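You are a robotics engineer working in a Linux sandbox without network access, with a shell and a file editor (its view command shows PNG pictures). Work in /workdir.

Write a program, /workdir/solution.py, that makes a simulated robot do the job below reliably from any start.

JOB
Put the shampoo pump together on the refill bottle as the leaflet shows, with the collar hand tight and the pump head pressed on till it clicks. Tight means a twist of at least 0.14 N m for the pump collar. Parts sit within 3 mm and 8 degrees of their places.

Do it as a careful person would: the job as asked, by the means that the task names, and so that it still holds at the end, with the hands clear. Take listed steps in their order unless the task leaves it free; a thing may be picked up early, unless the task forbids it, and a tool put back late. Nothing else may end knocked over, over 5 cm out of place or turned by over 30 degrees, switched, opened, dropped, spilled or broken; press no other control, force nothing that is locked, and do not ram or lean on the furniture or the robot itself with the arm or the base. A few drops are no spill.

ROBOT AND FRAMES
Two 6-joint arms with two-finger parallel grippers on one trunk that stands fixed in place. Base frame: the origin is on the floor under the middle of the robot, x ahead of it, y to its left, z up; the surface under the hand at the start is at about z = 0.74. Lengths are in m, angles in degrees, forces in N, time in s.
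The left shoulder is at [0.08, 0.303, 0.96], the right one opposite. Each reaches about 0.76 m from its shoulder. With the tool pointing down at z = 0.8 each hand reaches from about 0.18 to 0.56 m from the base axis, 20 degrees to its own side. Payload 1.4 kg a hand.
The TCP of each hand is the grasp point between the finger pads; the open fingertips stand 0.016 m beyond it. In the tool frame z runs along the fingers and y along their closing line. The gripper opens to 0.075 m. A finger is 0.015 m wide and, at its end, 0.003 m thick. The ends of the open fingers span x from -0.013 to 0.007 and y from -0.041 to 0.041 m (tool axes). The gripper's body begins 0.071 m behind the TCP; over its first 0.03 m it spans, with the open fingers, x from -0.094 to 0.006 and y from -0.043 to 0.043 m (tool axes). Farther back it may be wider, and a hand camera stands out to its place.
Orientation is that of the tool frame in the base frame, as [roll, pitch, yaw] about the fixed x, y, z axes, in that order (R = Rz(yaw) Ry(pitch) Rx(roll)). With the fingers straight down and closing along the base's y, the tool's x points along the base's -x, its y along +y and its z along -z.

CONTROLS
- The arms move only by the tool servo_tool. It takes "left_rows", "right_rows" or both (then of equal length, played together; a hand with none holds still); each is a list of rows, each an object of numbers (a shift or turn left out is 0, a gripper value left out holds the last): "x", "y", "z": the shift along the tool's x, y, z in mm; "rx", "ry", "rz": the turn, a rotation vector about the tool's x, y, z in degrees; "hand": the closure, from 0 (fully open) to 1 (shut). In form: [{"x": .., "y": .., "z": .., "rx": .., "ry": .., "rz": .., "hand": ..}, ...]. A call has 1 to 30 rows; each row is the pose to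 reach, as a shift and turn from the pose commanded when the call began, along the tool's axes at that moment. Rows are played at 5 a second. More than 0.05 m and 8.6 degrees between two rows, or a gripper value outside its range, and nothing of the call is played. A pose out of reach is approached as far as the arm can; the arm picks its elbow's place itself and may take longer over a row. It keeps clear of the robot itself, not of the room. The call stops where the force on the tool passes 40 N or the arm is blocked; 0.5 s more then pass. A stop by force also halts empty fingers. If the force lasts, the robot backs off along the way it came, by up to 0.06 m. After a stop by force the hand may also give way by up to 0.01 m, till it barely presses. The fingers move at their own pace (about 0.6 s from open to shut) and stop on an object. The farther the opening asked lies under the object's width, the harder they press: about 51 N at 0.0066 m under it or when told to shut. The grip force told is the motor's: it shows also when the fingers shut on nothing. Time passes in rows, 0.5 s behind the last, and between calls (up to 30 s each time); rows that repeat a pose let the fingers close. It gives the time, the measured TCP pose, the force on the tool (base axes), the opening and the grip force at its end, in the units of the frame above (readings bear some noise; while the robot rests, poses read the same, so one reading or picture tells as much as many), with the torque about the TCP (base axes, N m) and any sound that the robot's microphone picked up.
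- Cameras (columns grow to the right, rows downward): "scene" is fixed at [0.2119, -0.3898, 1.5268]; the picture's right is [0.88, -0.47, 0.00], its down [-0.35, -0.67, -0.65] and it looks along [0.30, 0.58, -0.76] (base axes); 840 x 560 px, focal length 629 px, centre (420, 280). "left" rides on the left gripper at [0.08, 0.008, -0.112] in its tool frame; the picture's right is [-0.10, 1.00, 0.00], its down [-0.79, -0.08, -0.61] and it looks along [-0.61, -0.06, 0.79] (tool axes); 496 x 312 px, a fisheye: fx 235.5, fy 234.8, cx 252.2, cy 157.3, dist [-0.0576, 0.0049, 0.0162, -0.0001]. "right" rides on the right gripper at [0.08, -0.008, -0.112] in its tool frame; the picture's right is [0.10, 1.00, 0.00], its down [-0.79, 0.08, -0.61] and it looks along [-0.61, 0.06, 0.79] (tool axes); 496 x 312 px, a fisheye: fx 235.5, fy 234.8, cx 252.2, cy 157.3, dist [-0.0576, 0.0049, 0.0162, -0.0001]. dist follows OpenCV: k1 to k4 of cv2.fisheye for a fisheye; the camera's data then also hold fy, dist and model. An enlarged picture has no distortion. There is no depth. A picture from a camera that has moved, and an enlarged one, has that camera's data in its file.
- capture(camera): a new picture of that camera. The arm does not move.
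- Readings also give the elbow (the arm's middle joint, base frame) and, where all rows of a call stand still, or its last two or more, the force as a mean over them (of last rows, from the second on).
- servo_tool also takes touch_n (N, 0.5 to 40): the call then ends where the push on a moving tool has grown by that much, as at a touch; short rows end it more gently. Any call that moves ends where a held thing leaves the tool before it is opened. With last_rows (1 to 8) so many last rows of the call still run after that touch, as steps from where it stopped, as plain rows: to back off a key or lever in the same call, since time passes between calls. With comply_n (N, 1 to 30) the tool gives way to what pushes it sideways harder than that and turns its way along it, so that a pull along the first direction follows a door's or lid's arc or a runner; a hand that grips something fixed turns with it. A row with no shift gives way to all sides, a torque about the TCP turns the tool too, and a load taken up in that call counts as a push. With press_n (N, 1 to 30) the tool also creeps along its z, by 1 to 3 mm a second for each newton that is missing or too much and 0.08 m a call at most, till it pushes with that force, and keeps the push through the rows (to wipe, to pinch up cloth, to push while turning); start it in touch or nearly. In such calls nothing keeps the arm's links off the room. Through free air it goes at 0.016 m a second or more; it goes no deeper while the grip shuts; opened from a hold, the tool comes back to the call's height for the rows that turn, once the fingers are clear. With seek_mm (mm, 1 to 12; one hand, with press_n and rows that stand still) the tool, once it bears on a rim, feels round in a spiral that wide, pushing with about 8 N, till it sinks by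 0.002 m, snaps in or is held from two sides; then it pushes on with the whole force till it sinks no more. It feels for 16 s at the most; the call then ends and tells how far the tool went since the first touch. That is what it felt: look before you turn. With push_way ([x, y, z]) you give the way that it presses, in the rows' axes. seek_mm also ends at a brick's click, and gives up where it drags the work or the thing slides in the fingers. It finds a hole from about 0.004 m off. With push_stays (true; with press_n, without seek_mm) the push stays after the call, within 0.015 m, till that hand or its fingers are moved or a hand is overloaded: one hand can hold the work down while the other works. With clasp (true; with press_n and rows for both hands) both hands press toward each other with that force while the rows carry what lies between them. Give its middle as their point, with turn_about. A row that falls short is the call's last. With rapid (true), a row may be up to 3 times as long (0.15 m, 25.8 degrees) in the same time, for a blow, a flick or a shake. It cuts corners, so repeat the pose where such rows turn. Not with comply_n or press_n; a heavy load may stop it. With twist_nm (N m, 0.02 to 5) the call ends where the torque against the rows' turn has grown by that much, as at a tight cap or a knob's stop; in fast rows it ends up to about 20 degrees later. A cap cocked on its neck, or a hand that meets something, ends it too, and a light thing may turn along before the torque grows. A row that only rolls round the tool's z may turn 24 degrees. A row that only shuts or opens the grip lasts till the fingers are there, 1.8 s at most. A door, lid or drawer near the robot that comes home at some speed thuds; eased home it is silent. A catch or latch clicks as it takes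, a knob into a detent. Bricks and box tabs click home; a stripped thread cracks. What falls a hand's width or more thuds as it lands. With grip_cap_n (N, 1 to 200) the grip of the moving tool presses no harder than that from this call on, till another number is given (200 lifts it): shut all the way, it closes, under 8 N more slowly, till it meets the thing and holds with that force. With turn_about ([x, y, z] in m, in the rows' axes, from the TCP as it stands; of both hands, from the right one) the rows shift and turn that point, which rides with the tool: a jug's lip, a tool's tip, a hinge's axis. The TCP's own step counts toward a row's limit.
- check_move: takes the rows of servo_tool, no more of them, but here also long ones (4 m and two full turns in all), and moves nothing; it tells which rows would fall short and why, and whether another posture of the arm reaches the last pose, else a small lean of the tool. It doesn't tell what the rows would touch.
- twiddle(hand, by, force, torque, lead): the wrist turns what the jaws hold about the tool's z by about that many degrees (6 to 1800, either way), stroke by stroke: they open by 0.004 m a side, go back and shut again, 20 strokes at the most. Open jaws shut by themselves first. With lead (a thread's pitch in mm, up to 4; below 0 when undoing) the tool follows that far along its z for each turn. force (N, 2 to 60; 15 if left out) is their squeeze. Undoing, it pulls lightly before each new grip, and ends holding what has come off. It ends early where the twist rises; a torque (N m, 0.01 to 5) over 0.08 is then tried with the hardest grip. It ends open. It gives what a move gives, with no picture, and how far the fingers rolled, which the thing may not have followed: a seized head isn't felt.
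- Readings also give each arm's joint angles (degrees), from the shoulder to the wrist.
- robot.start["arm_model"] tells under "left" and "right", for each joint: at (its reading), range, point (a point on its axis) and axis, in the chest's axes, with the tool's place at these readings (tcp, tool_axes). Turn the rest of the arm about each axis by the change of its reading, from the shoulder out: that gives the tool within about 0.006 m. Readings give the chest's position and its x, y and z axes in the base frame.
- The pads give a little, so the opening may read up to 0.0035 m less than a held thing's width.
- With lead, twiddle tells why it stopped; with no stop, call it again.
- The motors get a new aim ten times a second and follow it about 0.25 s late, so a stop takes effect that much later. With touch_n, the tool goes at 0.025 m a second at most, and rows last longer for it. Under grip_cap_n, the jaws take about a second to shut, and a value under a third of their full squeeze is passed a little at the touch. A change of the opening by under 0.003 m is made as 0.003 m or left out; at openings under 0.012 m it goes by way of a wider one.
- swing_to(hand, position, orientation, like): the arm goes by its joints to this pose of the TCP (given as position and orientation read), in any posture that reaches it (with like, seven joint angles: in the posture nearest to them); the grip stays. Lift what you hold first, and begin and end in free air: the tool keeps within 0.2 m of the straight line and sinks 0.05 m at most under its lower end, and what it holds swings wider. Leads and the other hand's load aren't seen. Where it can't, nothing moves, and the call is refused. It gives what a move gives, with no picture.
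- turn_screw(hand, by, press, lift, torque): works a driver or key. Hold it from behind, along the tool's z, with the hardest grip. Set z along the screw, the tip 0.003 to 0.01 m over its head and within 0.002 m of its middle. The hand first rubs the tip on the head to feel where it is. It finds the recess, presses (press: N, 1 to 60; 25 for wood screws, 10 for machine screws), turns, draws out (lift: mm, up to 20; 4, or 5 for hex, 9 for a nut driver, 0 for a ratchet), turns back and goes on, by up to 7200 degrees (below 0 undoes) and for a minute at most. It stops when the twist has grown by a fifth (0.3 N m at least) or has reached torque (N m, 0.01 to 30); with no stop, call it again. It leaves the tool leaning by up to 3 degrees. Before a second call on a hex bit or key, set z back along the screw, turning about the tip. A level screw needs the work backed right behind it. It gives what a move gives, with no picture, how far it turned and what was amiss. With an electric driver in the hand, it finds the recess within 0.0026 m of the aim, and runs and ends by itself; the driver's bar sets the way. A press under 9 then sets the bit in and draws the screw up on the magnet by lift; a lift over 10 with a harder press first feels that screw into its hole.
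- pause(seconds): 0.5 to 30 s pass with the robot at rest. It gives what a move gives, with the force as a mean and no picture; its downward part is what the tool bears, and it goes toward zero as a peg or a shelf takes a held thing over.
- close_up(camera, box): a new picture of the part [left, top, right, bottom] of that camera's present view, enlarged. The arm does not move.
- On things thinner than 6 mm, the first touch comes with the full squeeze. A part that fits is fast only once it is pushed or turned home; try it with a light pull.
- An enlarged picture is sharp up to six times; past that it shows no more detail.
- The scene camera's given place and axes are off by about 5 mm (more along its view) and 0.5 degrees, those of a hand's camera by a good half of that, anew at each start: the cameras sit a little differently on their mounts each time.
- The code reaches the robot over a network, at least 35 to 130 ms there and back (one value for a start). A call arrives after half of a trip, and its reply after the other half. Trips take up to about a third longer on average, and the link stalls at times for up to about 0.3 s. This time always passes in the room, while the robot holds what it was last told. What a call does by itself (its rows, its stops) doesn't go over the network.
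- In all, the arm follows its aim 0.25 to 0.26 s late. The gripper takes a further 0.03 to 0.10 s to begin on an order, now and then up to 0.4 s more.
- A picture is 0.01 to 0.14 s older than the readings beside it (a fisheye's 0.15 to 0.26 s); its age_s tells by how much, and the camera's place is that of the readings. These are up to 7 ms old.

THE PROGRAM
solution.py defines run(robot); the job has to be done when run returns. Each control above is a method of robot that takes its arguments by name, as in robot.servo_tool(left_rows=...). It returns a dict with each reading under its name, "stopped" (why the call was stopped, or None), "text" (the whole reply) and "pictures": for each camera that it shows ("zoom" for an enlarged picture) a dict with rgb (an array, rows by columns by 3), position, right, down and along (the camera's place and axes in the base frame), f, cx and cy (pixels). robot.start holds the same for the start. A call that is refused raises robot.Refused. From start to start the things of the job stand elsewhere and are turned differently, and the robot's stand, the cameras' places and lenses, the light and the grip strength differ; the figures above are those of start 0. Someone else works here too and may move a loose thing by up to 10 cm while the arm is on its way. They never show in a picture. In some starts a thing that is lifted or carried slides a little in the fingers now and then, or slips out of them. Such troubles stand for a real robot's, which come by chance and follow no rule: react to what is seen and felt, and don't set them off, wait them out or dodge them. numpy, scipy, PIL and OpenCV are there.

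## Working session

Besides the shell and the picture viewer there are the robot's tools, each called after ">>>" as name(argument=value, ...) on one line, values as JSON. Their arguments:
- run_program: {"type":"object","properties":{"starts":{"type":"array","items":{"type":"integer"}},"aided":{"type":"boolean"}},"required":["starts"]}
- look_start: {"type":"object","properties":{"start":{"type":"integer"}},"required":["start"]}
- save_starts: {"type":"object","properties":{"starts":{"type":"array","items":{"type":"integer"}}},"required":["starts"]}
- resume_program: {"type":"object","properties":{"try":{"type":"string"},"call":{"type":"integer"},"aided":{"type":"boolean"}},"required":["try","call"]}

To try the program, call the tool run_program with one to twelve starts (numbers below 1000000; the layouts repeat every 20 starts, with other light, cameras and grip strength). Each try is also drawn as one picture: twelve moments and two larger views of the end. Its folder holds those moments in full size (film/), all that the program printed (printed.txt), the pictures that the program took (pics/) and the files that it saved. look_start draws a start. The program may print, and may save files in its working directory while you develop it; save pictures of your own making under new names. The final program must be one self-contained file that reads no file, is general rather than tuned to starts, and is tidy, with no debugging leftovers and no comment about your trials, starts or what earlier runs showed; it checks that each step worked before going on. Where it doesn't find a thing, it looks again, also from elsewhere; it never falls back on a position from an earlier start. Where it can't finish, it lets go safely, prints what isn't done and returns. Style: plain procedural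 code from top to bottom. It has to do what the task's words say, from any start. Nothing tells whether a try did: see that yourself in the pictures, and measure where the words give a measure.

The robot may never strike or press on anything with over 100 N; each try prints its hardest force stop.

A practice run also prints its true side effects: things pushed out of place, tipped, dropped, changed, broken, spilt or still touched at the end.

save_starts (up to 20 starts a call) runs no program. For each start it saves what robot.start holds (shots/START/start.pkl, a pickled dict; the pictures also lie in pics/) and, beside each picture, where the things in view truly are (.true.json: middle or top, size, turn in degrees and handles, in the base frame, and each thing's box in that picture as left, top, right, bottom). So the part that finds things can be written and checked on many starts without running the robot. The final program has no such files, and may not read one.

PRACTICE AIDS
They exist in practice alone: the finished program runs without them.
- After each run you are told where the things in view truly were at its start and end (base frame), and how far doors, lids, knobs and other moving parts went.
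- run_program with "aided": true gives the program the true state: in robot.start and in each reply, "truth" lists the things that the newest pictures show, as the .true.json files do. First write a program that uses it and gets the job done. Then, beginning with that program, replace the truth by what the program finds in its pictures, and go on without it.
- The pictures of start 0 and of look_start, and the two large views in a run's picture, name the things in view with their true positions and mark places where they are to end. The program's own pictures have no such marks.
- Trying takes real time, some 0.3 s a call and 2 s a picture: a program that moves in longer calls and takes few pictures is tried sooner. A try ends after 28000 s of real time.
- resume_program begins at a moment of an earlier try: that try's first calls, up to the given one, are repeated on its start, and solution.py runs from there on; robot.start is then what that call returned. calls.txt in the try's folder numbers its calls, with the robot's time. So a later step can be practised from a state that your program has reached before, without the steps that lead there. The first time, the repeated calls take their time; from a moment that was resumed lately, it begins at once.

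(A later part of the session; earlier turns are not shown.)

```bash
cd /workdir && wc -l src/* && cat src/a_base.py src/f_robot.py
```

```text
   174 src/a_base.py
   132 src/c_shape.py
    66 src/d_models.py
   192 src/e_fit.py
   228 src/f_robot.py
   121 src/h_calib.py
   253 src/i_find.py
   350 src/j_plan.py
    57 src/k_survey.py
   231 src/l_look.py
   267 src/m_hands.py
   216 src/n_job.py
  2287 total
"""Assemble the shampoo pump on its refill bottle. Lengths are in mm, angles in degrees."""
import collections
import functools
import itertools

import cv2
import numpy as np
from scipy.ndimage import map_coordinates
from scipy.sparse import coo_matrix
from scipy.sparse.csgraph import connected_components
from scipy.spatial import ConvexHull
from scipy.spatial.transform import Rotation

RAD = np.pi / 180
UP = np.array([0.0, 0.0, 1.0])
TABLE = 740.0


# ---------------------------------------------------------------- poses

def rot(vector):
    return Rotation.from_rotvec(np.asarray(vector, float) * RAD).as_matrix()


def rotvec(R):
    return Rotation.from_matrix(R[..., :3, :3]).as_rotvec() / RAD


def pose(R=np.eye(3), p=(0, 0, 0)):
    T = np.eye(4)
    T[:3, :3], T[:3, 3] = R[:3, :3], p
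    return T


def shift(x=0.0, y=0.0, z=0.0):
    return pose(p=(x, y, z))


def turn(axis, angle):
    i, j = (axis + 1) % 3, (axis + 2) % 3
    T = np.eye(4)
    T[i, i] = T[j, j] = np.cos(angle * RAD)
    T[j, i] = np.sin(angle * RAD)
    T[i, j] = -T[j, i]
    return T


def rx(angle):
    return turn(0, angle)


def ry(angle):
    return turn(1, angle)


def rz(angle):
    return turn(2, angle)


def inv(T):
    return pose(T[:3, :3].T, -T[:3, :3].T @ T[:3, 3])


def at(T, points):
    return np.asarray(points, float) @ T[:3, :3].T + T[:3, 3]


def norm(v):
    return np.sqrt(np.einsum("...i,...i", v, v))


def unit(v):
    v = np.asarray(v, float)
    return v / np.maximum(norm(v), 1e-9)[..., None]


def angle_between(a, b):
    return np.degrees(np.arccos(np.clip(unit(a) @ unit(b), -1, 1)))


def tipping(a, b):
    """The shortest rotation that takes direction a to direction b."""
    return rot(unit(np.cross(a, b) + [1e-9, 0, 0]) * angle_between(a, b))


def moved(T, frame, step):
    """T after a shift and a turn that are given in the axes of frame, about its origin."""
    return frame @ pose(rot(step[3:]), step[:3]) @ inv(frame) @ T


def nudged(T, step):
    """T after a shift and a turn about its own origin, in base axes."""
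    return moved(T, shift(*T[:3, 3]), step)


def gap(A, B):
    """The step that nudges A onto B."""
    return np.r_[B[:3, 3] - A[:3, 3], rotvec(B[:3, :3] @ A[:3, :3].T)]


def heading(v):
    return np.degrees(np.arctan2(v[1], v[0]))


def wrap(angle):
    return (angle + 180) % 360 - 180


# ---------------------------------------------------------------- arms

SIDE = {"left": 1, "right": -1}
OTHER = {"left": "right", "right": "left"}
LOW = np.array([-148.0, -88, 2, -88, 2, -118])
HIGH = np.array([173.0, 118, 175, 88, 178, 118])
SHOULDER, UPPER_ARM, FOREARM, ELBOW_BEND, WRIST = 20.0, 264.0, 252.3, 13.76, 74.0
HAND = np.array([44.0, 0, 166.3])
FLEX = np.array([0, 0.04, 0.15, 0.25, 0.55, 0])  # degrees of give per N m of weight


def chain(hand, q):
    """The tool pose at the joint angles q, with a point on each joint and its axis."""
    s = SIDE[hand]
    j1 = shift(60, 300 * s, 960) @ rz(-s * q[0])
    j2 = j1 @ shift(SHOULDER) @ ry(q[1])
    j3 = j2 @ shift(z=UPPER_ARM) @ ry(q[2] - ELBOW_BEND)
    j4 = j3 @ shift(z=FOREARM) @ ry(q[3] + ELBOW_BEND)
    j5 = j4 @ shift(z=WRIST) @ rx(-s * (q[4] - 90))
    j6 = j5 @ rz(-s * q[5])
    points = np.array([j[:3, 3] for j in (j1, j2, j3, j4, j5, j6)])
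    axes = np.array([-s * UP, j2[:3, 1], j2[:3, 1], j2[:3, 1], -s * j5[:3, 0], -s * j6[:3, 2]])
    return j6 @ shift(*HAND), points, axes


def forward(hand, q):
    return chain(hand, q)[0]


def inverse(hand, T):
    """Joint angles for the tool pose T, or None where it is out of reach."""
    s = SIDE[hand]
    w = at(T, -HAND) - [60, 300 * s, 960]
    swing = heading(w)
    z = rz(-swing)[:3, :3] @ T[:3, 2]
    pitch = np.degrees(np.arctan2(z[0], z[2])) % 360
    lean = np.degrees(np.arcsin(np.clip(z[1], -1, 1)))
    out = np.hypot(w[0], w[1]) - SHOULDER - WRIST * np.sin(pitch * RAD)
    up = w[2] - WRIST * np.cos(pitch * RAD)
    c = (out ** 2 + up ** 2 - UPPER_ARM ** 2 - FOREARM ** 2) / (2 * UPPER_ARM * FOREARM)
    if abs(c) > 1:
        return None
    elbow = np.arccos(c)
    q2 = np.degrees(np.arctan2(out, up) - np.arctan2(FOREARM * np.sin(elbow), UPPER_ARM + FOREARM * c))
    q3 = np.degrees(elbow) + ELBOW_BEND
    roll = heading((rz(swing) @ ry(pitch) @ rx(-lean))[:3, :3].T @ T[:3, 0])
    return np.array([-s * swing, q2, q3, pitch - q2 - q3, 90 + s * lean, -s * roll])


def sag(hand, q):
    """How far the arm's own weight bends each joint past its motor."""
    T, points, axes = chain(hand, q)
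    centres = np.vstack([(points[1:4] + points[2:5]) / 2, at(T, [[-44, 0, -140], [-40, 0, -90]])])
    weights = np.array([11.8, 9.8, 4.4, 3.9, 3.9]) * np.triu(np.ones((6, 5)), -1)
    lever = (weights @ centres - weights.sum(1)[:, None] * points) / 1000
    return FLEX * (lever[:, 0] * axes[:, 1] - lever[:, 1] * axes[:, 0])


def read_pose(reply, hand):
    R = Rotation.from_euler("xyz", reply[hand + "_orientation"], degrees=True).as_matrix()
    return pose(R, np.array(reply[hand + "_position"]) * 1000)


def read_joints(reply, hand):
    return np.delete(np.array(reply[hand + "_joint angles"], float), 2)



# ---------------------------------------------------------------- driving the arms

PLAY = np.array([0.27, 0.66, 0.5, 0.45, 0.42, 0.4])  # how far friction lets each joint trail its command
DROOP = np.array([0, 0, 0.17, 0, 0, 0])
FINESSE = np.array([0.1, 0, 0.6, 1, 1, 1])  # how well each joint serves for the smallest sideways moves
STIFFNESS = np.array([80, 80, 80, 10, 10, 10]) * RAD  # N m per degree
JAWS = shift(y=1.2)  # the middle between the fingers, seen from the tool frame

arms = {}           # for each hand: its calibration, its last readings, its command and what it holds
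places = {}         # the pose of each thing that is not in a hand
unsure = set()      # things that have to be looked for before they are taken
built = ["bottle"]  # the bottle and the parts that are on it
fixed = {}          # bodies that are only to be kept clear of
sounds = []         # what the microphone has picked up
clock = {"now": 0}  # the robot's time in s


def true_pose(hand, q):
    """Where the jaws really are when the motors read q."""
    arm = arms[hand]
    return arm["base"] @ forward(hand, q + arm["offset"] + sag(hand, q)) @ JAWS


def tool(hand):
    return true_pose(hand, arms[hand]["q"])


def joints_for(hand, T, spare=2.0):
    """The motor angles that bring the jaws to T, or None where a joint would have less than spare left."""
    q = inverse(hand, inv(arms[hand]["base"]) @ T @ inv(JAWS))
    if q is None:
        return None
    q = q - arms[hand]["offset"]
    if (q < LOW + spare).any() or (q > HIGH - spare).any() or q[2] < ELBOW_BEND + 8 + spare:
        return None
    return q - sag(hand, q)


def note(reply):
    for hand, arm in arms.items():
        q = inverse(hand, read_pose(reply, hand))
        arm["q"] = read_joints(reply, hand) if q is None else q
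        arm["opening"] = reply[hand + "_grip_width"] * 1000
    sounds.append(str(reply.get("heard", "")))
    clock["now"] = reply["time"]
    return reply


def ease(robot, hand):
    """Set the hand's command to where the hand is, so that it is known again and presses on nothing."""
    arm = arms[hand]
    arm["command"] = q = arm["q"]
    T = forward(hand, q)
    angles = Rotation.from_matrix(T[:3, :3]).as_euler("xyz", degrees=True)
    try:
        note(robot.swing_to(hand=hand, position=(T[:3, 3] / 1000).tolist(), orientation=angles.tolist(),
                            like=np.insert(q, 2, 0).tolist()))
    except robot.Refused:
        pass


def split(hand, start, end):
    """The fewest rows that take a hand from one posture to the next."""
    step = gap(forward(hand, start), forward(hand, end))
    return np.linspace(start, end, int(max(norm(step[:3]) / 44, norm(step[3:]) / 7.8)) + 2)[1:]


def command(robot, paths, **options):
    """Send joint commands for one or both hands. Returns the last reply."""
    paths = {hand: np.vstack([split(hand, a, b) for a, b in itertools.pairwise([arms[hand]["command"], *path])])
             for hand, path in paths.items()}
    count = max(len(path) for path in paths.values())
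    for first in range(0, count, 30):
        rows = {}
        for hand, path in paths.items():
            start = inv(forward(hand, arms[hand]["command"]))
            part = [path[min(i, len(path) - 1)] for i in range(first, min(first + 30, count))]
            steps = [start @ forward(hand, q) for q in part]
            rows[hand + "_rows"] = [dict(zip(("x", "y", "z", "rx", "ry", "rz"), np.r_[T[:3, 3], rotvec(T)].tolist()))
                                    for T in steps]
            arms[hand]["command"] = part[-1]
        reply = note(robot.servo_tool(**rows, **options))
        if reply["stopped"]:
            for hand in paths:
                ease(robot, hand)
            break
    return reply


def follow(robot, paths, **options):
    """Take the joints through these angles, leading each by its play. Returns the last reply."""
    commands = {}
    for hand, path in paths.items():
        arm = arms[hand]
        last, lead, commands[hand] = arm["q"], arm["command"] + DROOP - arm["q"], []
        for q in [*path, path[-1]]:
            lead = np.clip(lead + 8 * (q - last), -PLAY, PLAY)
            commands[hand].append(q - DROOP + lead)
            last = q
    return command(robot, commands, **options)


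def paced(count):
    """Fractions of a way for count rows, starting and ending slowly."""
    t = np.arange(1, count + 1) / count
    return 0.45 * t + 0.55 * t * t * (3 - 2 * t)


def sweep(hand, start, end, speed=1.0):
    """Rows straight through joint space, none longer than a row may be."""
    poses = [forward(hand, start + (end - start) * t) for t in np.linspace(0, 1, 9)]
    steps = np.array([gap(a, b) for a, b in zip(poses, poses[1:])])
    count = 8 * max(norm(steps[:, :3]).max() / 30, norm(steps[:, 3:]).max() / 5.6) / speed
    return [start + (end - start) * t for t in paced(int(count) + 1)]


def glide(robot, hand, goal, pace=12.0, **options):
    """Move the jaws on a straight line, pace mm a row. Returns whether nothing stopped them."""
    start = tool(hand)
    step = gap(start, goal)
    count = int(max(norm(step[:3]) / pace, norm(step[3:]) / 3)) + 1
    path = [joints_for(hand, nudged(start, step * t), -1) for t in paced(count)]
    path = list(itertools.takewhile(lambda q: q is not None, path))
    return bool(path) and not follow(robot, {hand: path}, **options)["stopped"] and len(path) == count


def turn_joints(robot, hand, step, rows):
    """Turn the joints by a small step, in so many rows."""
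    if follow(robot, {hand: arms[hand]["q"] + np.outer(paced(int(rows) + 2), step)})["stopped"]:
        raise RuntimeError(f"the {hand} hand was stopped short")


def levers(hand, point):
    """How far a point that rides with the jaws moves for a degree of each joint."""
    return np.array([at(true_pose(hand, arms[hand]["q"] + step), point) for step in np.eye(6)]) - at(tool(hand), point)


def dip(hand, depth):
    """The step of the shoulder alone that lowers the jaws by so much. The other joints stick, so its way is sure."""
    return np.eye(6)[1] * -depth / levers(hand, np.zeros(3))[1, 2]


def creep(robot, hand, point, way):
    """Shift the line along which a dip takes a point that rides with the jaws, with the two joints that do it best."""
    arm, start, J = arms[hand], at(tool(hand), point), levers(hand, point)
    flatten = np.c_[np.eye(2), -J[1, :2] / J[1, 2]].T
    J, step = J @ flatten, np.zeros(6)
    pair = max(map(list, itertools.combinations(range(6), 2)),
               key=lambda pair: abs(np.linalg.det(J[pair])) * FINESSE[pair].prod())
    for _ in range(4):
        step[pair] = np.linalg.solve(J[pair].T, way - (at(tool(hand), point) - start) @ flatten)
        sense = np.sign(step) * (abs(step) * norm(J) > 0.25)
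        log("    creep", pair, way - (at(tool(hand), point) - start) @ flatten, (arm["command"] + DROOP - arm["q"])[pair])  # DEBUG
        if not sense.any():
            return
        slack = np.maximum(0.7 * PLAY - sense * (arm["command"] + DROOP - arm["q"]), 0)
        command(robot, {hand: [arm["command"] + sense * (abs(step) + slack)] * 2})


def pressing(hand, T, force):
    """The joint angles to aim at for the fingertips at T to press straight down with a force."""
    q = joints_for(hand, T, -30)
    T, points, axes = chain(hand, q)
    return q - force * np.cross(axes, at(T, TIPS[:3, 3]) - points)[:, 2] / 1000 * (1 / STIFFNESS + FLEX)


def jaws(robot, hand, opening, force=0):
    """Open the jaws to a width, or shut them with a force."""
    options = {"grip_cap_n": force} if force else {}
    rows = [{"hand": float(np.clip(1 - opening / OPEN, 0, 1))}] * (4 if force else 1)
    arms[hand]["shut"] = bool(force)
    return note(robot.servo_tool(**{hand + "_rows": rows}, **options))


# ---------------------------------------------------------------- taking pictures

def camera_pose(picture):
    u, _, v = np.linalg.svd(np.c_[picture["right"], picture["down"], picture["along"]])
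    return pose(u @ v, np.array(picture["position"]) * 1000)


def bent(lens, angle):
    """How far from the middle of a fisheye picture, in focal lengths, a ray at this angle falls."""
    return angle * (1 + sum(k * angle ** (2 * i + 2) for i, k in enumerate(lens["dist"])))


def gripper(T, opening, margin=0.0):
    """The bodies of a gripper with their poses and margins."""
    fingers = [(FINGERS[side], T @ shift(y=side * opening / 2), margin / 3) for side in (-1, 1)]
    return fingers + [(PALM, T, margin)]


def locate_view(view):
    """Work out from a view's readings where its camera and the two grippers were."""
    hand, poses = view["hand"], {hand: true_pose(hand, q) for hand, (q, _) in view["readings"].items()}
    view["T"] = poses[hand] @ arms[hand]["mount"]
    other = OTHER[hand]
    view["hands"] = (gripper(poses[hand], view["readings"][hand][1], 1.5)
                     + gripper(poses[other], view["readings"][other][1], 5) + [(CAMERA, poses[other], 5)])
    return view


def close_up(robot, hand, point, radius):
    """An enlarged picture from a hand's camera of what lies within radius of a point, or None if out of view."""
    arm = arms[hand]
    lens, p = arm["lens"], at(inv(tool(hand) @ arm["mount"]), point)
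    height, width = lens["size"]
    middle = [lens["cx"], lens["cy"]] + lens["f"] * unit(p[:2]) * bent(lens, angle_between(p, UP) * RAD)
    if not (30 < middle[0] < width - 30 and 0 < middle[1] < height):
        return None
    half = np.clip(lens["f"] * np.arctan(radius / norm(p)), 41, 120)
    middle = np.clip(middle, half, [width - half, height - half])
    picture = robot.close_up(camera=hand, box=np.r_[middle - half, middle + half].round().astype(int).tolist())
    picture = picture["pictures"]["zoom"]
    return locate_view({"rgb": cv2.GaussianBlur(picture["rgb"], (0, 0), 0.8), "f": picture["f"], "cx": picture["cx"],
                        "cy": picture["cy"], "hand": hand, "table": table_tones(picture["rgb"], arm["table"]),
                        "stand": (hand, *arm["q"]), "doubt": np.array([1, 1, 1, 0.12, 0.12, 0.12]),
                        "readings": {h: (a["q"], a["opening"]) for h, a in arms.items()}})


def aimed(hand, eye, target, roll=0.0, lift=18.0):
    """The pose of the jaws at which the camera sees the target from eye, clear of the fingers."""
    along = unit(np.asarray(target, float) - eye)
    right = unit(np.cross(UP, along + [1e-3, 0, 0]))
    right = unit(right - along * (right @ along))
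    return pose(np.c_[right, np.cross(along, right), along], eye) @ rz(roll) @ rx(-lift) @ inv(arms[hand]["mount"])
```

```bash
cd /workdir && cat src/j_plan.py src/l_look.py
```

```text
# ---------------------------------------------------------------- keeping clear

LIMBS = [solid("white", blocks=[stud(radius, -30, length + 30, 0, 0)], spacing=100)
         for radius, length in ((48, UPPER_ARM), (45, FOREARM), (40, WRIST), (33, 70))]
GIVE = 3.0  # fingertips may come this much closer to the table and the boards than to anything else
BOUNDS = np.array([[60, -560, TABLE - GIVE], [760, 700, 1500]])
REST = np.array([5.0, 9, 105, 80, 90, 0])


def joints(hand, q):
    """Where the shoulder, the elbow, the two wrist joints and the wrist's motor are."""
    _, points, axes = chain(hand, q + arms[hand]["offset"])
    return at(arms[hand]["base"], [*points[1:5], points[4] + 62 * SIDE[hand] * axes[4]])


def limbs(hand, q, margin):
    ends = joints(hand, q)
    return [(body, pose(tipping(UP, b - a), a), margin) for body, a, b in zip(LIMBS, ends, ends[1:])]


def arm_bodies(hand, q, opening, margin=7.0):
    T = true_pose(hand, q)
    return gripper(T, opening, margin) + [(CAMERA, T, margin)] + limbs(hand, q, margin)


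def things(*skipped):
    """The bodies that stand in the way, leaving out the named ones."""
    return [(BODIES[name], shift(z=-GIVE * (name in BOARDS)) @ T, 0)
            for name, T in places.items() if name not in skipped] + list(fixed.values())


def obstacles(hand, *skipped):
    """What a hand has to keep clear of, leaving out the named things."""
    other = OTHER[hand]
    loads = [(BODIES[name], tool(other) @ H, 0) for name, H in arms[other]["holds"].items() if name not in skipped]
    return things(*skipped) + loads + arm_bodies(other, arms[other]["q"], arms[other]["opening"])


def shell(*openings):
    """Points on a gripper whose jaws stand at these openings."""
    fingers = np.vstack([FINGER_SKIN + [0, opening / 2, 0] for opening in openings])
    return np.vstack([fingers, fingers * [1, -1, 1], PALM_SKIN])


def room(points, bodies, spare=0.0, most=8.0):
    """The least distance, up to most, from points to bodies, less what each point is to have to spare."""
    spare, columns = spare + np.zeros(len(points)), points.T.copy()
    low, high = (columns - spare).min(1), (columns + spare).max(1)
    for body, T, margin in bodies:
        middle, reach = at(T, body["middle"]), abs(T[:3, :3]) @ body["half"] + margin + max(most, 0)
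        if (middle - reach < high).all() and (middle + reach > low).all():
            near = (abs(columns - middle[:, None]) - reach[:, None]).max(0) < spare
            if near.any():
                most = min(most, (distance(body, at(inv(T), points[near])) - spare[near]).min() - margin)
    return most


def clearance(hand, q, points, bodies, most=8.0):
    """The room round an arm at q that carries these points. Those far from the fingertips need more of it."""
    T, ends = true_pose(hand, q), joints(hand, q)
    spare = 0.035 * np.hypot(points[:, 0], points[:, 2] - 12)
    points = at(T, points)
    columns = points.T.copy()
    most = min(most, *((columns - spare).min(1) - BOUNDS[0]), *(BOUNDS[1] - columns.max(1)))
    most = min(most, ends[:, 2].min() - 46 - TABLE)
    if abs(q[3]) > 70 or abs(q[4] - 90) > 45:
        most = room(at(T, CAMERA_BLOCKS[1]), limbs(hand, q, -15)[:3], 0, most)
    most = room(points, bodies, spare, most)
    return room(np.vstack([np.linspace(ends[1], ends[2], 7), ends[3:]]), bodies, 50, most)


def laden(hand):
    """Points on a gripper and on what it holds."""
    loads = [at(H, BODIES[name]["skin"]) for name, H in arms[hand]["holds"].items()]
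    return np.vstack([shell(arms[hand]["opening"]), *loads])


def raised(T, away):
    return shift(z=away) @ T


def drawn(T, away):
    """The jaws at T, drawn back along the fingers."""
    return T @ shift(z=-away)


def backed(T, away):
    """The jaws at T, drawn back as nearly upward as can be without a move along their closing line."""
    return shift(*away * unit(UP - T[:3, 1] * T[2, 1])) @ T


def route(hand, goal, berth):
    """Joint angles to pass through on a way to the goal that gives everything this berth, or None."""
    start, points, bodies, rng = arms[hand]["q"], laden(hand), obstacles(hand), np.random.default_rng(0)
    ends = [(true_pose(hand, q)[:3, 3], clearance(hand, q, points, bodies, 20) - 1.5) for q in (start, goal)]

    def passable(q):
        p = true_pose(hand, q)[:3, 3]
        return clearance(hand, q, points, bodies, 20) > min(berth, *(free + berth * norm(p - end) / 160
                                                                         for end, free in ends))

    @functools.cache
    def clear(i, j):
        rows = sweep(hand, nodes[i], nodes[j], 0.6)
        return all(passable(rows[k]) for k in rng.permutation(len(rows)))

    nodes = [start, goal]
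    if clear(0, 1):
        return [goal]
    extra = [joints_for(hand, back(true_pose(hand, q), away))
             for q in nodes for away in (30, 70, 120) for back in (raised, drawn)]
    extra += [q + [swing, 0, 0, 0, 0, 0] for q in nodes for swing in (-15, 15)]
    extra += [start + (goal - start) * t - [0, back, 0, 0, 0, 0] for t in (0, 0.5, 1) for back in (8, 20)] + [REST]
    extra += [start + (goal - start) * rng.random() + rng.normal([0, -10, 0, 0, 0, 0], 20) for _ in range(50)]
    nodes += [q for q in extra if q is not None and (q > LOW + 2).all() and (q < HIGH - 2).all() and passable(q)]
    effort = norm((np.array(nodes)[:, None] - nodes) * [1, 1, 1, 0.6, 0.5, 0.4]) + 5
    ways = [list(itertools.pairwise((0, *via, 1))) for count in (1, 2, 3)
            for via in itertools.permutations(range(2, min(len(nodes), 70 if count < 3 else 22)), count)]
    for way in sorted(ways, key=lambda way: sum(effort[leg] for leg in way)):
        if all(clear(*leg) for leg in (way[0], way[-1], *way)):
            return [nodes[j] for _, j in way]
    return None


# ---------------------------------------------------------------- choosing grasps

FORCE = {"bottle": 35, "seal": 8, "barrel": 25, "ball": 8, "spring": 25, "piston": 12, "collar": 20, "head": 25}
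# Where a thing may be taken: the height on it, its width there, and how far out on the fingers.
SPOTS = {"bottle": [(113, 37, 8)], "seal": [(8.5, 37, 12)], "ball": [(6.5, 13, 11.5)], "spring": [(23, 17.8, 10)],
         "barrel": [(88, 24.5, 7), (96, 24.5, 7), (103, 24.5, 7), (104, 24.5, 9.5), (109, 24.5, 8),
                    (127, 26, 12)],
         "piston": [(41, 11.8, 11.5)], "collar": [(22, 45.8, 7)], "head": [(17.5, 28, 10)]}
# Where it may also be taken to be passed on to the other hand.
PASSING_SPOTS = {"seal": [(3.5, 31.2, 13)], "barrel": [(81, 24.5, 9)], "ball": [], "spring": [(7, 17.8, 10)],
                 "piston": [(20, 11.8, 11.5)], "collar": [(12, 45.8, 7)], "head": [(5, 20.8, 11.5)]}
# For each part: what it is lined up with; the heights of its foot over the bottle's foot at which it begins to fit
# closely, at which it may be let go at the most, and at which it comes to rest; and how far off it still goes in.
Seat = collections.namedtuple("Seat", "base entry drop height play")
SEATS = {"seal": Seat("bottle", 122, 120.5, 116, 2.1), "barrel": Seat("seal", 58, 52, 8, 4),
         "ball": Seat("barrel", 139, 144, 80.5, 4), "spring": Seat("barrel", 139, 134, 95, 1),
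         "piston": Seat("barrel", 139, 130, 125, 2), "collar": Seat("barrel", 131, 122, 117, 1.7),
         "head": Seat("piston", 175, 172, 171, 1.9)}
OVER_PISTON = Seat("piston", 143, 140, 137, 1.7)  # the collar finds the piston, which may lean, before the barrel
SNAPPED = Seat("barrel", 139, 166.5, 164, 1)  # the head when it is pressed home
TIGHT = 108.0  # the height of the collar's foot when it is screwed home
AZIMUTHS = np.arange(0, 360, 15)
# A hand, the pose of its jaws in a thing's frame, the thing's width there, and how wide the jaws open for it.
Grasp = collections.namedtuple("Grasp", "hand pose width opening")


def stack_top():
    return max(at(places[name], BODIES[name]["skin"])[:, 2].max() for name in built)


def free_hands():
    return [hand for hand in SIDE if not arms[hand]["holds"]]


def grip_pose(height, lean, out):
    """The jaws in a thing's frame, closing across its axis and leaning from it."""
    return shift(z=height) @ ry(180 + lean) @ shift(1, 0, -out)


def hover(name):
    """How far back from its grasp the jaws wait, clear of a thing."""
    return 85.0 if name == "bottle" and "piston" in built else 50.0


def strain(q):
    """A penalty for joint angles close to their ends, or with the arm stretched out."""
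    return ramp(np.minimum(q - LOW, HIGH - q), 14, 2).sum() + 2 * ramp(q[2], 55, 25)


def rating(hand, poses, points, bodies, least):
    """The room that a hand has through these poses, up to 8, less its strain; -99 where that is under least."""
    free, postures = 8, []
    for T in poses[::-1]:
        postures.append(joints_for(hand, T, 3))
        if postures[-1] is None:
            return -99
    for q in postures[::-1]:
        if (free := clearance(hand, q, points, bodies, free)) < least:
            return -99
    return free - max(map(strain, postures))


def lowest(name, G, width):
    """The lowest height to which a part held at G can be brought, with room for the jaws to open."""
    points, bodies = shell(width + 0.6, width + 7), [(BODIES[part], places[part], 0) for part in built]
    heights = np.arange(SEATS[name].height, SEATS[name].drop + 15, 1.5)
    return next((z for z in heights if room(at(places["bottle"] @ shift(z=z) @ G, points), bodies) > -0.6), np.inf)


def grasps(name, spots, leans):
    """The grasps that a thing's own shape allows: the jaws in its frame at azimuth 0, the width, and the azimuths."""
    own = [(BODIES[part], inv(places[name]) @ places[part], 0) for part in (built if name in built else [name])]
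    for (height, width, out), lean in itertools.product(spots, leans):
        G, points = grip_pose(height, lean, out), shell(width + 4)
        fits = [room(at(rz(a) @ G, points), own) > 1.6 for a in (AZIMUTHS if name in ("head", "bottle") else [0])]
        if any(fits):
            yield G, width, np.broadcast_to(fits, AZIMUTHS.shape)


def exposure(points, eye, bodies):
    """The share of the points that an eye sees past the bodies."""
    seen = np.ones(len(points), bool)
    for body, T, margin in bodies:
        seen[seen] = ~hidden(points[seen], eye, body, T, min(margin, 2))
    return seen.mean()


def in_sight(name, T, camera):
    """How much of a thing at T a camera sees past the post."""
    return exposure(at(T, BODIES[name]["skin"][::4]), camera[:3, 3], [(POST, places[BOARDS[0]], -1)])


def ways_to_take(hand, name, T, G, width, allowed, least):
    """For each azimuth, how well a hand can take a thing at T, and how wide it should open for it."""
    bodies, results = obstacles(hand, *(built if name in built else [name])), []
    for azimuth, allow in zip(AZIMUTHS, allowed):
        best, P = (-99, 0), T @ rz(azimuth) @ G
        if allow and P[2, 2] < -0.25 and joints_for(hand, P, 3) is not None:
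            poses = [backed(P, away) for away in (0, 12, 28, hover(name))]
            for play in (8, 5.5, 3.5):
                if best[0] < play - 1:
                    opening = min(width + 2 * play, OPEN)
                    value = rating(hand, poses, shell(opening, width), bodies, least)
                    if value > best[0]:
                        own = room(np.vstack([at(P, shell(opening)) for P in poses[:3]]), [(BODIES[name], T, 0)])
                        best = max(best, (min(value, own) if own > 2 else -99, opening))
            if best[0] > -50:
                best = best[0] - 5 * (1 - in_sight(name, T, poses[-1] @ arms[hand]["mount"])), best[1]
        results.append(best)
    return np.array(results).T


def ways_to_leave(hand, name, goal, G, width, spare=2.4):
    """For each azimuth, how well a hand can bring a thing down to its goal and leave it there.

    The other hand can watch best along the closing line of the jaws, so that should run sideways.
    """
    low, high = 0, hover(name)
    if name in SEATS:
        if (height := lowest(name, G, width)) > max(SEATS[name].drop - spare, SEATS[name].height):
            return np.full(len(AZIMUTHS), -99.0)
        low, high = height - SEATS[name].height, stack_top() + 12 - goal[2, 3]
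    bodies, points = things(name, *built), shell(width + 20)
    heights = (low, (low + high) / 2, max(high, low + 30))
    return np.array([rating(hand, [raised(T, up) for up in heights], points, bodies, 4) + 2.5 * abs(T[1, 1])
                     for T in (goal @ rz(azimuth) @ G for azimuth in AZIMUTHS)]) - low / 10 - 3 * (1 + G[2, 2])


def stances(name):
    """The poses that a lying thing may be taken to have: the spring is the same at both ends."""
    return [places[name]] + [places[name] @ shift(z=2 * BODIES[name]["middle"][2]) @ rx(180)] * (name == "spring")


def choose_grasp(name, goal, least):
    """The best grasp for taking a thing straight to a goal, with its rating and the stance that it goes with."""
    options, keyed = [(-99, None, None)], name in ("head", "bottle")
    spots = [(places["collar"][2, 3] - TABLE + 18, 45.8, 8)] if name in built and "collar" in built else SPOTS[name]
    for (G, width, allowed), hand, T in itertools.product(grasps(name, spots, range(-110, 111, 10)), free_hands(),
                                                          stances(name)):
        here, openings = ways_to_take(hand, name, T, G, width, allowed, least)
        if here.max() > -50:
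            there = ways_to_leave(hand, name, goal, G, width)
            score = here + (there if keyed else there.max())
            k = score.argmax()
            options.append((score[k], Grasp(hand, rz(AZIMUTHS[k]) @ G, width, openings[k]), T))
    return max(options, key=lambda option: option[0])


def meeting_poses(hand, rng):
    """Easy poses of a hand in the free air between the two arms."""
    poses = [pose(R, rng.uniform([290, -130, 900], [470, 130, 1080])) for R in Rotation.random(2500, rng).as_matrix()]
    return [T for T in poses if joints_for(hand, T, 12) is not None]


def meeting(name, giving, taking, poses):
    """The best of these poses for one hand to hold a thing out to the other, with its rating."""
    giver, taker, step, options = giving.hand, taking.hand, inv(giving.pose) @ taking.pose, [(-99, None)]
    carried = np.vstack([shell(giving.width + 14), at(inv(giving.pose), BODIES[name]["skin"])])
    for T in [T for T in poses if joints_for(taker, T @ step, 10) is not None][:12]:
        first, second = joints_for(giver, T), joints_for(taker, T @ step)
        bodies = things(name) + [(body, P, 15) for body, P, _ in things(name)]
        given = rating(giver, [T, drawn(T, 50)], carried, bodies + limbs(taker, second, 15), 4)
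        taken = rating(taker, [T @ step, drawn(T @ step, 50)], shell(taking.opening), bodies + limbs(giver, first, 15), 4)
        options.append((given + taken - (norm(first - REST) + norm(second - REST)) / 60, T))
    return max(options, key=lambda option: option[0])


< truncated lines 294-302 >
... ways_to_leave(hand, name, goal, G, width)
        there = np.where(allowed, there if name == "head" else there.max(), -99)
        takers[hand] += [(value, Grasp(hand, rz(azimuth) @ G, width, width + 16))
                         for value, azimuth in zip(there, AZIMUTHS) if value > -50]
    loose = list(grasps(name, SPOTS[name] + PASSING_SPOTS[name], range(-180, 180, 15)))
    for (G, width, allowed), hand, T in itertools.product(loose, SIDE, stances(name)):
        for here, opening, azimuth in zip(*ways_to_take(hand, name, T, G, width, allowed, least), AZIMUTHS):
            if here > -50:
                giving = Grasp(hand, rz(azimuth) @ G, width, opening)
                pairs += [(here + there + rng.normal(0, 2), here + there, giving, taking, T)
                          for there, taking in takers[OTHER[hand]]]
    poses, options = {hand: meeting_poses(hand, rng) for hand in SIDE}, [(-99, None, None, None)]
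    for _, value, giving, taking, T in sorted(pairs, key=lambda pair: -pair[0])[:3000]:
        bodies = gripper(giving.pose, giving.width + 10, 6) + gripper(giving.pose, giving.width, 6)
        points = at(taking.pose, shell(taking.opening, taking.width))
        free = room(points, bodies + [(CAMERA, giving.pose, 6)])
        if free > 2 and room(at(drawn(taking.pose, 20), shell(taking.opening)), bodies) > 2:
            ease_of_it, P = meeting(name, giving, taking, poses[giving.hand])
            options.append((value + 1.5 * free + ease_of_it, giving, T, (P, taking)))
            if sum(option[0] > -50 for option in options) > 30:
                break
    return max(options, key=lambda option: option[0])


def collar_grip(azimuth):
    """The pose of the jaws that turn the collar, at an azimuth in the base frame."""
    return pose(rz(azimuth), (*places["bottle"][:2, 3], places["collar"][2, 3])) @ grip_pose(25, 0, 9)


def choose_hold():
    """How one hand holds the bottle while the other turns the collar.

    Returns a rating, the grasp on the bottle, and the azimuths from which and to which a stroke may go.
    """
    foot, azimuths, options = places["bottle"][:3, 3], np.arange(0, 720, 10), [(-99, None, 0, 0)]
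    for hand, height, lean, azimuth in itertools.product(SIDE, (81, 76, 71), (76, 73, 70, 67), range(0, 360, 5)):
        T = pose(rz(azimuth), foot) @ grip_pose(height, lean, 10)
        held = rating(hand, [backed(T, away) for away in (0, 40, 85)], shell(OPEN), things(*built), 1)
        if held > -50:
            bodies = things(*built) + arm_bodies(hand, joints_for(hand, T), 57)
            ok = [rating(OTHER[hand], [shift(z=up) @ collar_grip(a) for up in (TIGHT - SEATS["collar"].height, 40)],
                         shell(62), bodies, 3) > -50 for a in azimuths[:36]] * 2
            runs = [[a for a, _ in run] for good, run in itertools.groupby(zip(azimuths, ok), lambda x: x[1]) if good]
            run = max(runs, key=len, default=[0])
            span, middle = min(run[-1] - run[0], 160), (run[0] + run[-1]) / 2
            if span >= 30:
                options.append((held + span / 10, Grasp(hand, inv(places["bottle"]) @ T, 57.2, OPEN),
                                middle + span / 2, middle - span / 2))
    return max(options, key=lambda option: option[0])


# ---------------------------------------------------------------- going places and looking at things

def travel(robot, hand, *goals):
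    """Take an arm on a clear way to the first of these postures that it can get to."""
    ways = (route(hand, goal, berth) for berth in (16, 7) for goal in goals if goal is not None)
    way = next(filter(None, ways), None)
    if way is None:
        raise RuntimeError(f"the {hand} arm has no clear way")
    path = [q for a, b in itertools.pairwise([arms[hand]["q"], *way]) for q in sweep(hand, a, b)]
    if follow(robot, {hand: path})["stopped"] or abs(arms[hand]["q"] - way[-1]).max() > 6:
        log("  off", hand, arms[hand]["q"], way[-1])  # DEBUG
        raise RuntimeError(f"the {hand} arm did not get through")


def park(robot, hand):
    if abs(arms[hand]["q"] - REST).max() > 5:
        travel(robot, hand, REST)


def viewpoints(hand, target, distances, elevations, bodies):
    """Clear postures in which a hand's camera faces a target: joint angles, and where the camera then is."""
    points, found = laden(hand), []
    for away, azimuth, elevation in itertools.product(distances, range(0, 360, 20), elevations):
        eye = target + at(rz(azimuth) @ ry(-elevation), [away, 0, 0])
        postures = [joints_for(hand, aimed(hand, eye, target, roll), 6) for roll in range(-135, 181, 45)]
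        for q in sorted((q for q in postures if q is not None), key=lambda q: norm(q - REST)):
            if clearance(hand, q, points, bodies, 18) >= 18:
                found.append((q, eye))
                break
    return found


def next_view(robot, hand, options, target, eyes):
    """Go to the viewpoint that adds most to those in eyes. Options hold joint angles, eye and exposure."""
    def worth(option):
        q, eye, seen = option
        fresh = min([angle_between(eye - target, other - target) for other in eyes] + [65]) / 65
        return seen * fresh - abs(q - arms[hand]["q"]).max() / 600 - norm(eye - target) / 1000

    for q, eye, _ in sorted(options, key=worth, reverse=True)[:5]:
        if route(hand, q, 16):
            travel(robot, hand, q)
            eyes.append(eye)
            return True
    return False


def look_at(robot, hand, name, middle, radius):
    """Enlarged views from three sides of the place where a thing is sought."""
    park(robot, OTHER[hand])
    points, others = middle + disc(min(radius / 2, 25), 0), around(name)
    elevations, options = (25, 40) if name == "bottle" else (38, 55, 72), []
    for away in (165, 240, 330):
        if len(options) < 6:
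            options += [(q, eye, exposure(points, eye, others))
                        for q, eye in viewpoints(hand, middle, [away + 0.7 * radius], elevations, obstacles(hand))]
    eyes = []
    views = [close_up(robot, hand, middle, radius) for _ in range(3) if next_view(robot, hand, options, middle, eyes)]
    return [view for view in views if view]


def middle_of(name, T=None):
    return at(places[name] if T is None else T, BODIES[name]["middle"])


def set_bottle(T):
    """Enter the bottle, with all that is on it, upright at the place and turn of T."""
    T = shift(*T[:3, 3]) @ rz(heading(T[:3, 0]))
    places.update({name: T @ inv(places["bottle"]) @ places[name] for name in built[1:]}, bottle=T)


def search(robot, hand, name, middle, radius, least):
    """Look for a thing within radius of a point, and enter it where it is seen. Returns whether it is."""
    views = look_at(robot, hand, name, middle, radius)
    T, support = find(views, name, middle[:2] + [[-radius], [radius]]) if len(views) > 1 else (None, 0)
    if support > least and name == "bottle":
        set_bottle(pose(places.get(name, T), T[:3, 3]))
    elif support > least:
        places[name] = T
    return support > least


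def locate(robot, name):
    """Measure a thing from close by. Where it is not where it was, search farther and farther from there."""
    def looker(middle, turn=0):
        hands = sorted(free_hands(), key=lambda hand: -SIDE[hand] * middle[1])
        return hands[turn % len(hands)]

    near = BODIES[name]["radius"] + 25
    last = middle_of(name) if name in places else np.array([480, 300 if name in PARTS[:4] else -100, TABLE + 20])
    tiles = [np.array([x, y, last[2]]) for x in (310, 530) for y in (-300, -110, 90, 290, 470)]
    found = name in places and search(robot, looker(last), name, last, near, SEEN + 0.05)
    for turn, middle in [(0, last), (1, last), *((0, tile) for tile in sorted(tiles, key=lambda t: norm(t - last)))]:
        found = found or (search(robot, looker(middle, turn), name, middle, 140, 0.3)
                          and search(robot, looker(middle_of(name), turn), name, middle_of(name), near, SEEN))
    if not found:
        raise RuntimeError(f"the {name} is nowhere to be seen")
    unsure.discard(name)
    report(name)  # DEBUG


def lose(name):
    """Enter a thing that is not where it was as lying somewhere about or below there."""
    T = raised(places[name], TABLE - at(places[name], BODIES[name]["skin"])[:, 2].min())
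    if name == "bottle":
        set_bottle(T)
    else:
        places[name] = T
    unsure.add(name)


def refit(robot, hand, name, doubt):
    """Correct the place of a thing that a hand is about to take, by that hand's picture."""
    middle, radius = middle_of(name), BODIES[name]["radius"] + 12
    if name == "bottle":
        middle, radius = at(places[name], 100 * UP), 60
    if in_sight(name, places[name], tool(hand) @ arms[hand]["mount"]) < 0.5:
        return
    view = close_up(robot, hand, middle, radius)
    views = [dict(view, doubt=view["doubt"] / 5)] if view else []
    poses, support, _ = fit_hard(views, {name: guess(name, places[name], doubt)}, around(name), [name], 9)
    log("refit", name, support[name], gap(places[name], poses[name]))  # DEBUG
    if support[name] < SEEN - 0.1 * (name in ("ball", "spring")):
        lose(name)
        raise RuntimeError(f"the {name} is not where it was")
    if name == "bottle":
        set_bottle(poses[name])
    else:
        places[name] = poses[name]


def mouth(name, T=None):
    """The middle of the top of a thing."""
    return at(places[name] if T is None else T, UP * 2 * BODIES[name]["middle"][2])


def watch(robot, hand, name):
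    """Take the other hand's camera to where it sees from the side how a held part goes onto the bottle."""
    watcher, target, q = OTHER[hand], mouth(SEATS[name].base), arms[hand]["q"]
    foot = at(tool(hand), arms[hand]["holds"][name][:3, 3])
    down = joints_for(hand, shift(z=TABLE + SEATS[name].drop - 10 - foot[2]) @ tool(hand), -30)
    postures = [q for q in (q, down, joints_for(hand, shift(z=45) @ tool(hand), -30)) if q is not None]
    bodies = obstacles(watcher) + [body for q in postures[1:] for body in arm_bodies(hand, q, 65)]
    screen = [body for q in postures[:2] for body in arm_bodies(hand, q, arms[hand]["opening"])]
    points, closing = np.vstack([target + disc(14, 0, count=8), target + disc(9, 12, count=8)]), tool(hand)[:3, 1]
    options = [(q, eye, exposure(points, eye, screen) * (0.1 + abs(unit(eye - target) @ closing)))
               for q, eye in viewpoints(watcher, target, (200, 260), (6, 18, 30), bodies)]
    seen = next_view(robot, watcher, options, target, [(tool(hand) @ arms[hand]["mount"])[:3, 3]])
    log("watch", seen, len(options), arms[watcher]["q"], unit((tool(watcher) @ arms[watcher]["mount"])[:3, 3] - target) @ closing)  # DEBUG


def top_views(robot, hand, top):
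    """What a hand's camera shows of the bottle from its shoulder up to a point, and the other one's if that is near."""
    bottom = at(places["bottle"], 100 * UP)
    views = [close_up(robot, eye, (bottom + top) / 2, norm(top - bottom) / 2 + 22) for eye in (hand, OTHER[hand])
             if norm((tool(eye) @ arms[eye]["mount"])[:3, 3] - bottom) < 400]
    return [view for view in views if view]


def compare(views, name, part, doubt=1.0, sure=True):
    """Fit a guess of a part together with the bottle and what is on it, and enter those where the first view has them.

    Returns the part's pose and the share of its edges that are borne out. If sure, the part is sought harder. The
    piston is fitted by itself where a part may make it lean.
    """
    views = [dict(view, doubt=view["doubt"] * np.repeat((3.5, 2) if k else 0.2, 3 if k else 6))
             for k, view in enumerate(views)]
    loose = ["piston"] * ("piston" in built and (name == "head" or name not in places))
    if "piston" in built and not loose:
        places["piston"] = places["bottle"] @ shift(z=SEATS["piston"].height)
    guesses = {"bottle": guess("bottle", places["bottle"], np.array([2.5, 2, 0.3, 0.01]) * doubt, name, *loose)}
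    if loose:
        guesses["piston"] = guess("piston", places["piston"], np.array([2.5, 2, 3, 0.01]) * doubt)
    guesses[name] = part
    poses, support, cams = fit_hard(views, guesses, around("bottle", name), ["bottle"] + [name] * sure)
    log("compare", name, support, *(gap(guesses[n][1], poses[n]) for n in guesses), "cam", *(gap(v["T"], cams[v["stand"]])[:3] for v in views[1:]))  # DEBUG
    if support["bottle"] < SEEN:
        raise RuntimeError("the bottle is not where it was")
    set_bottle(shift(*mouth("bottle", poses["bottle"]) - mouth("bottle")) @ places["bottle"])
    if loose and support["piston"] > SEEN:
        places["piston"] = raised(poses["piston"], places["piston"][2, 3] - poses["piston"][2, 3])
    return poses[name], support[name]


def measure(robot, hand, name, doubt):
    """Measure a held part against what it goes onto. Returns its pose in the bottle's frame."""
    T = tool(hand) @ arms[hand]["holds"][name]
    slack = {"ball": (1.5, 0.3, 1.5, 0.01, 0.01, 0.01), "spring": (2.5, 0.3, 2.5, 0.01, 1.8, 0.01)}
    part = BODIES[name], T, tool(hand) @ TIPS, np.array(slack.get(name, (2.5, 0.5, 2.5, 1.5, 8, 3))) * doubt
    T, support = compare(top_views(robot, hand, mouth(name, T)), name, part, doubt, name != "ball")
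    if support < 0.3 and name != "ball":
        raise RuntimeError(f"the {name} is not seen in the hand")
    arms[hand]["holds"][name] = inv(tool(hand)) @ T
    return inv(places["bottle"]) @ T


def inspect(views, name, starts, doubt=(1.5, 3, 4, 4)):
    """Seek a part on the bottle near these poses, and enter it. All poses are in the bottle's frame; None if unseen."""
    best, least = None, SEEN
    for start in starts:
        T, support = compare(views, name, guess(name, places["bottle"] @ start, doubt), 1, name != "spring")
        log("inspect", name, support, inv(places["bottle"]) @ T)  # DEBUG
        if support > least:
            best, least = inv(places["bottle"]) @ T, support + 0.03
    if best is not None:
        places[name] = places["bottle"] @ best
    return best


def check_on(robot, hand, name, starts, good):
    """Seek a part that has been let go, from where the hands are, and from close by unless it is seen to be good."""
    top = at(places["bottle"], 180 * UP)
    T = inspect(top_views(robot, hand, top), name, starts)
    if T is None or not good(T):
        T = inspect(look_at(robot, hand, "bottle", top - 40 * UP, 60), name, starts, (2, 6, 6, 6))
    report(name, "bottle")  # DEBUG
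    return T


def read_label(robot):
    """Find from its label how the bottle is turned."""
    views = []
    for hand in free_hands():
        views += look_at(robot, hand, "bottle", at(places["bottle"], 50 * UP), 60)
        yaw, plainness = label_yaw(views, places["bottle"]) if views else (0, 0)
        log("label", yaw, plainness, heading(places["bottle"][:3, 0]))  # DEBUG
        if plainness > 0.25:
            return set_bottle(pose(rz(yaw), places["bottle"][:3, 3]))
    raise RuntimeError("the label is not to be seen")
```

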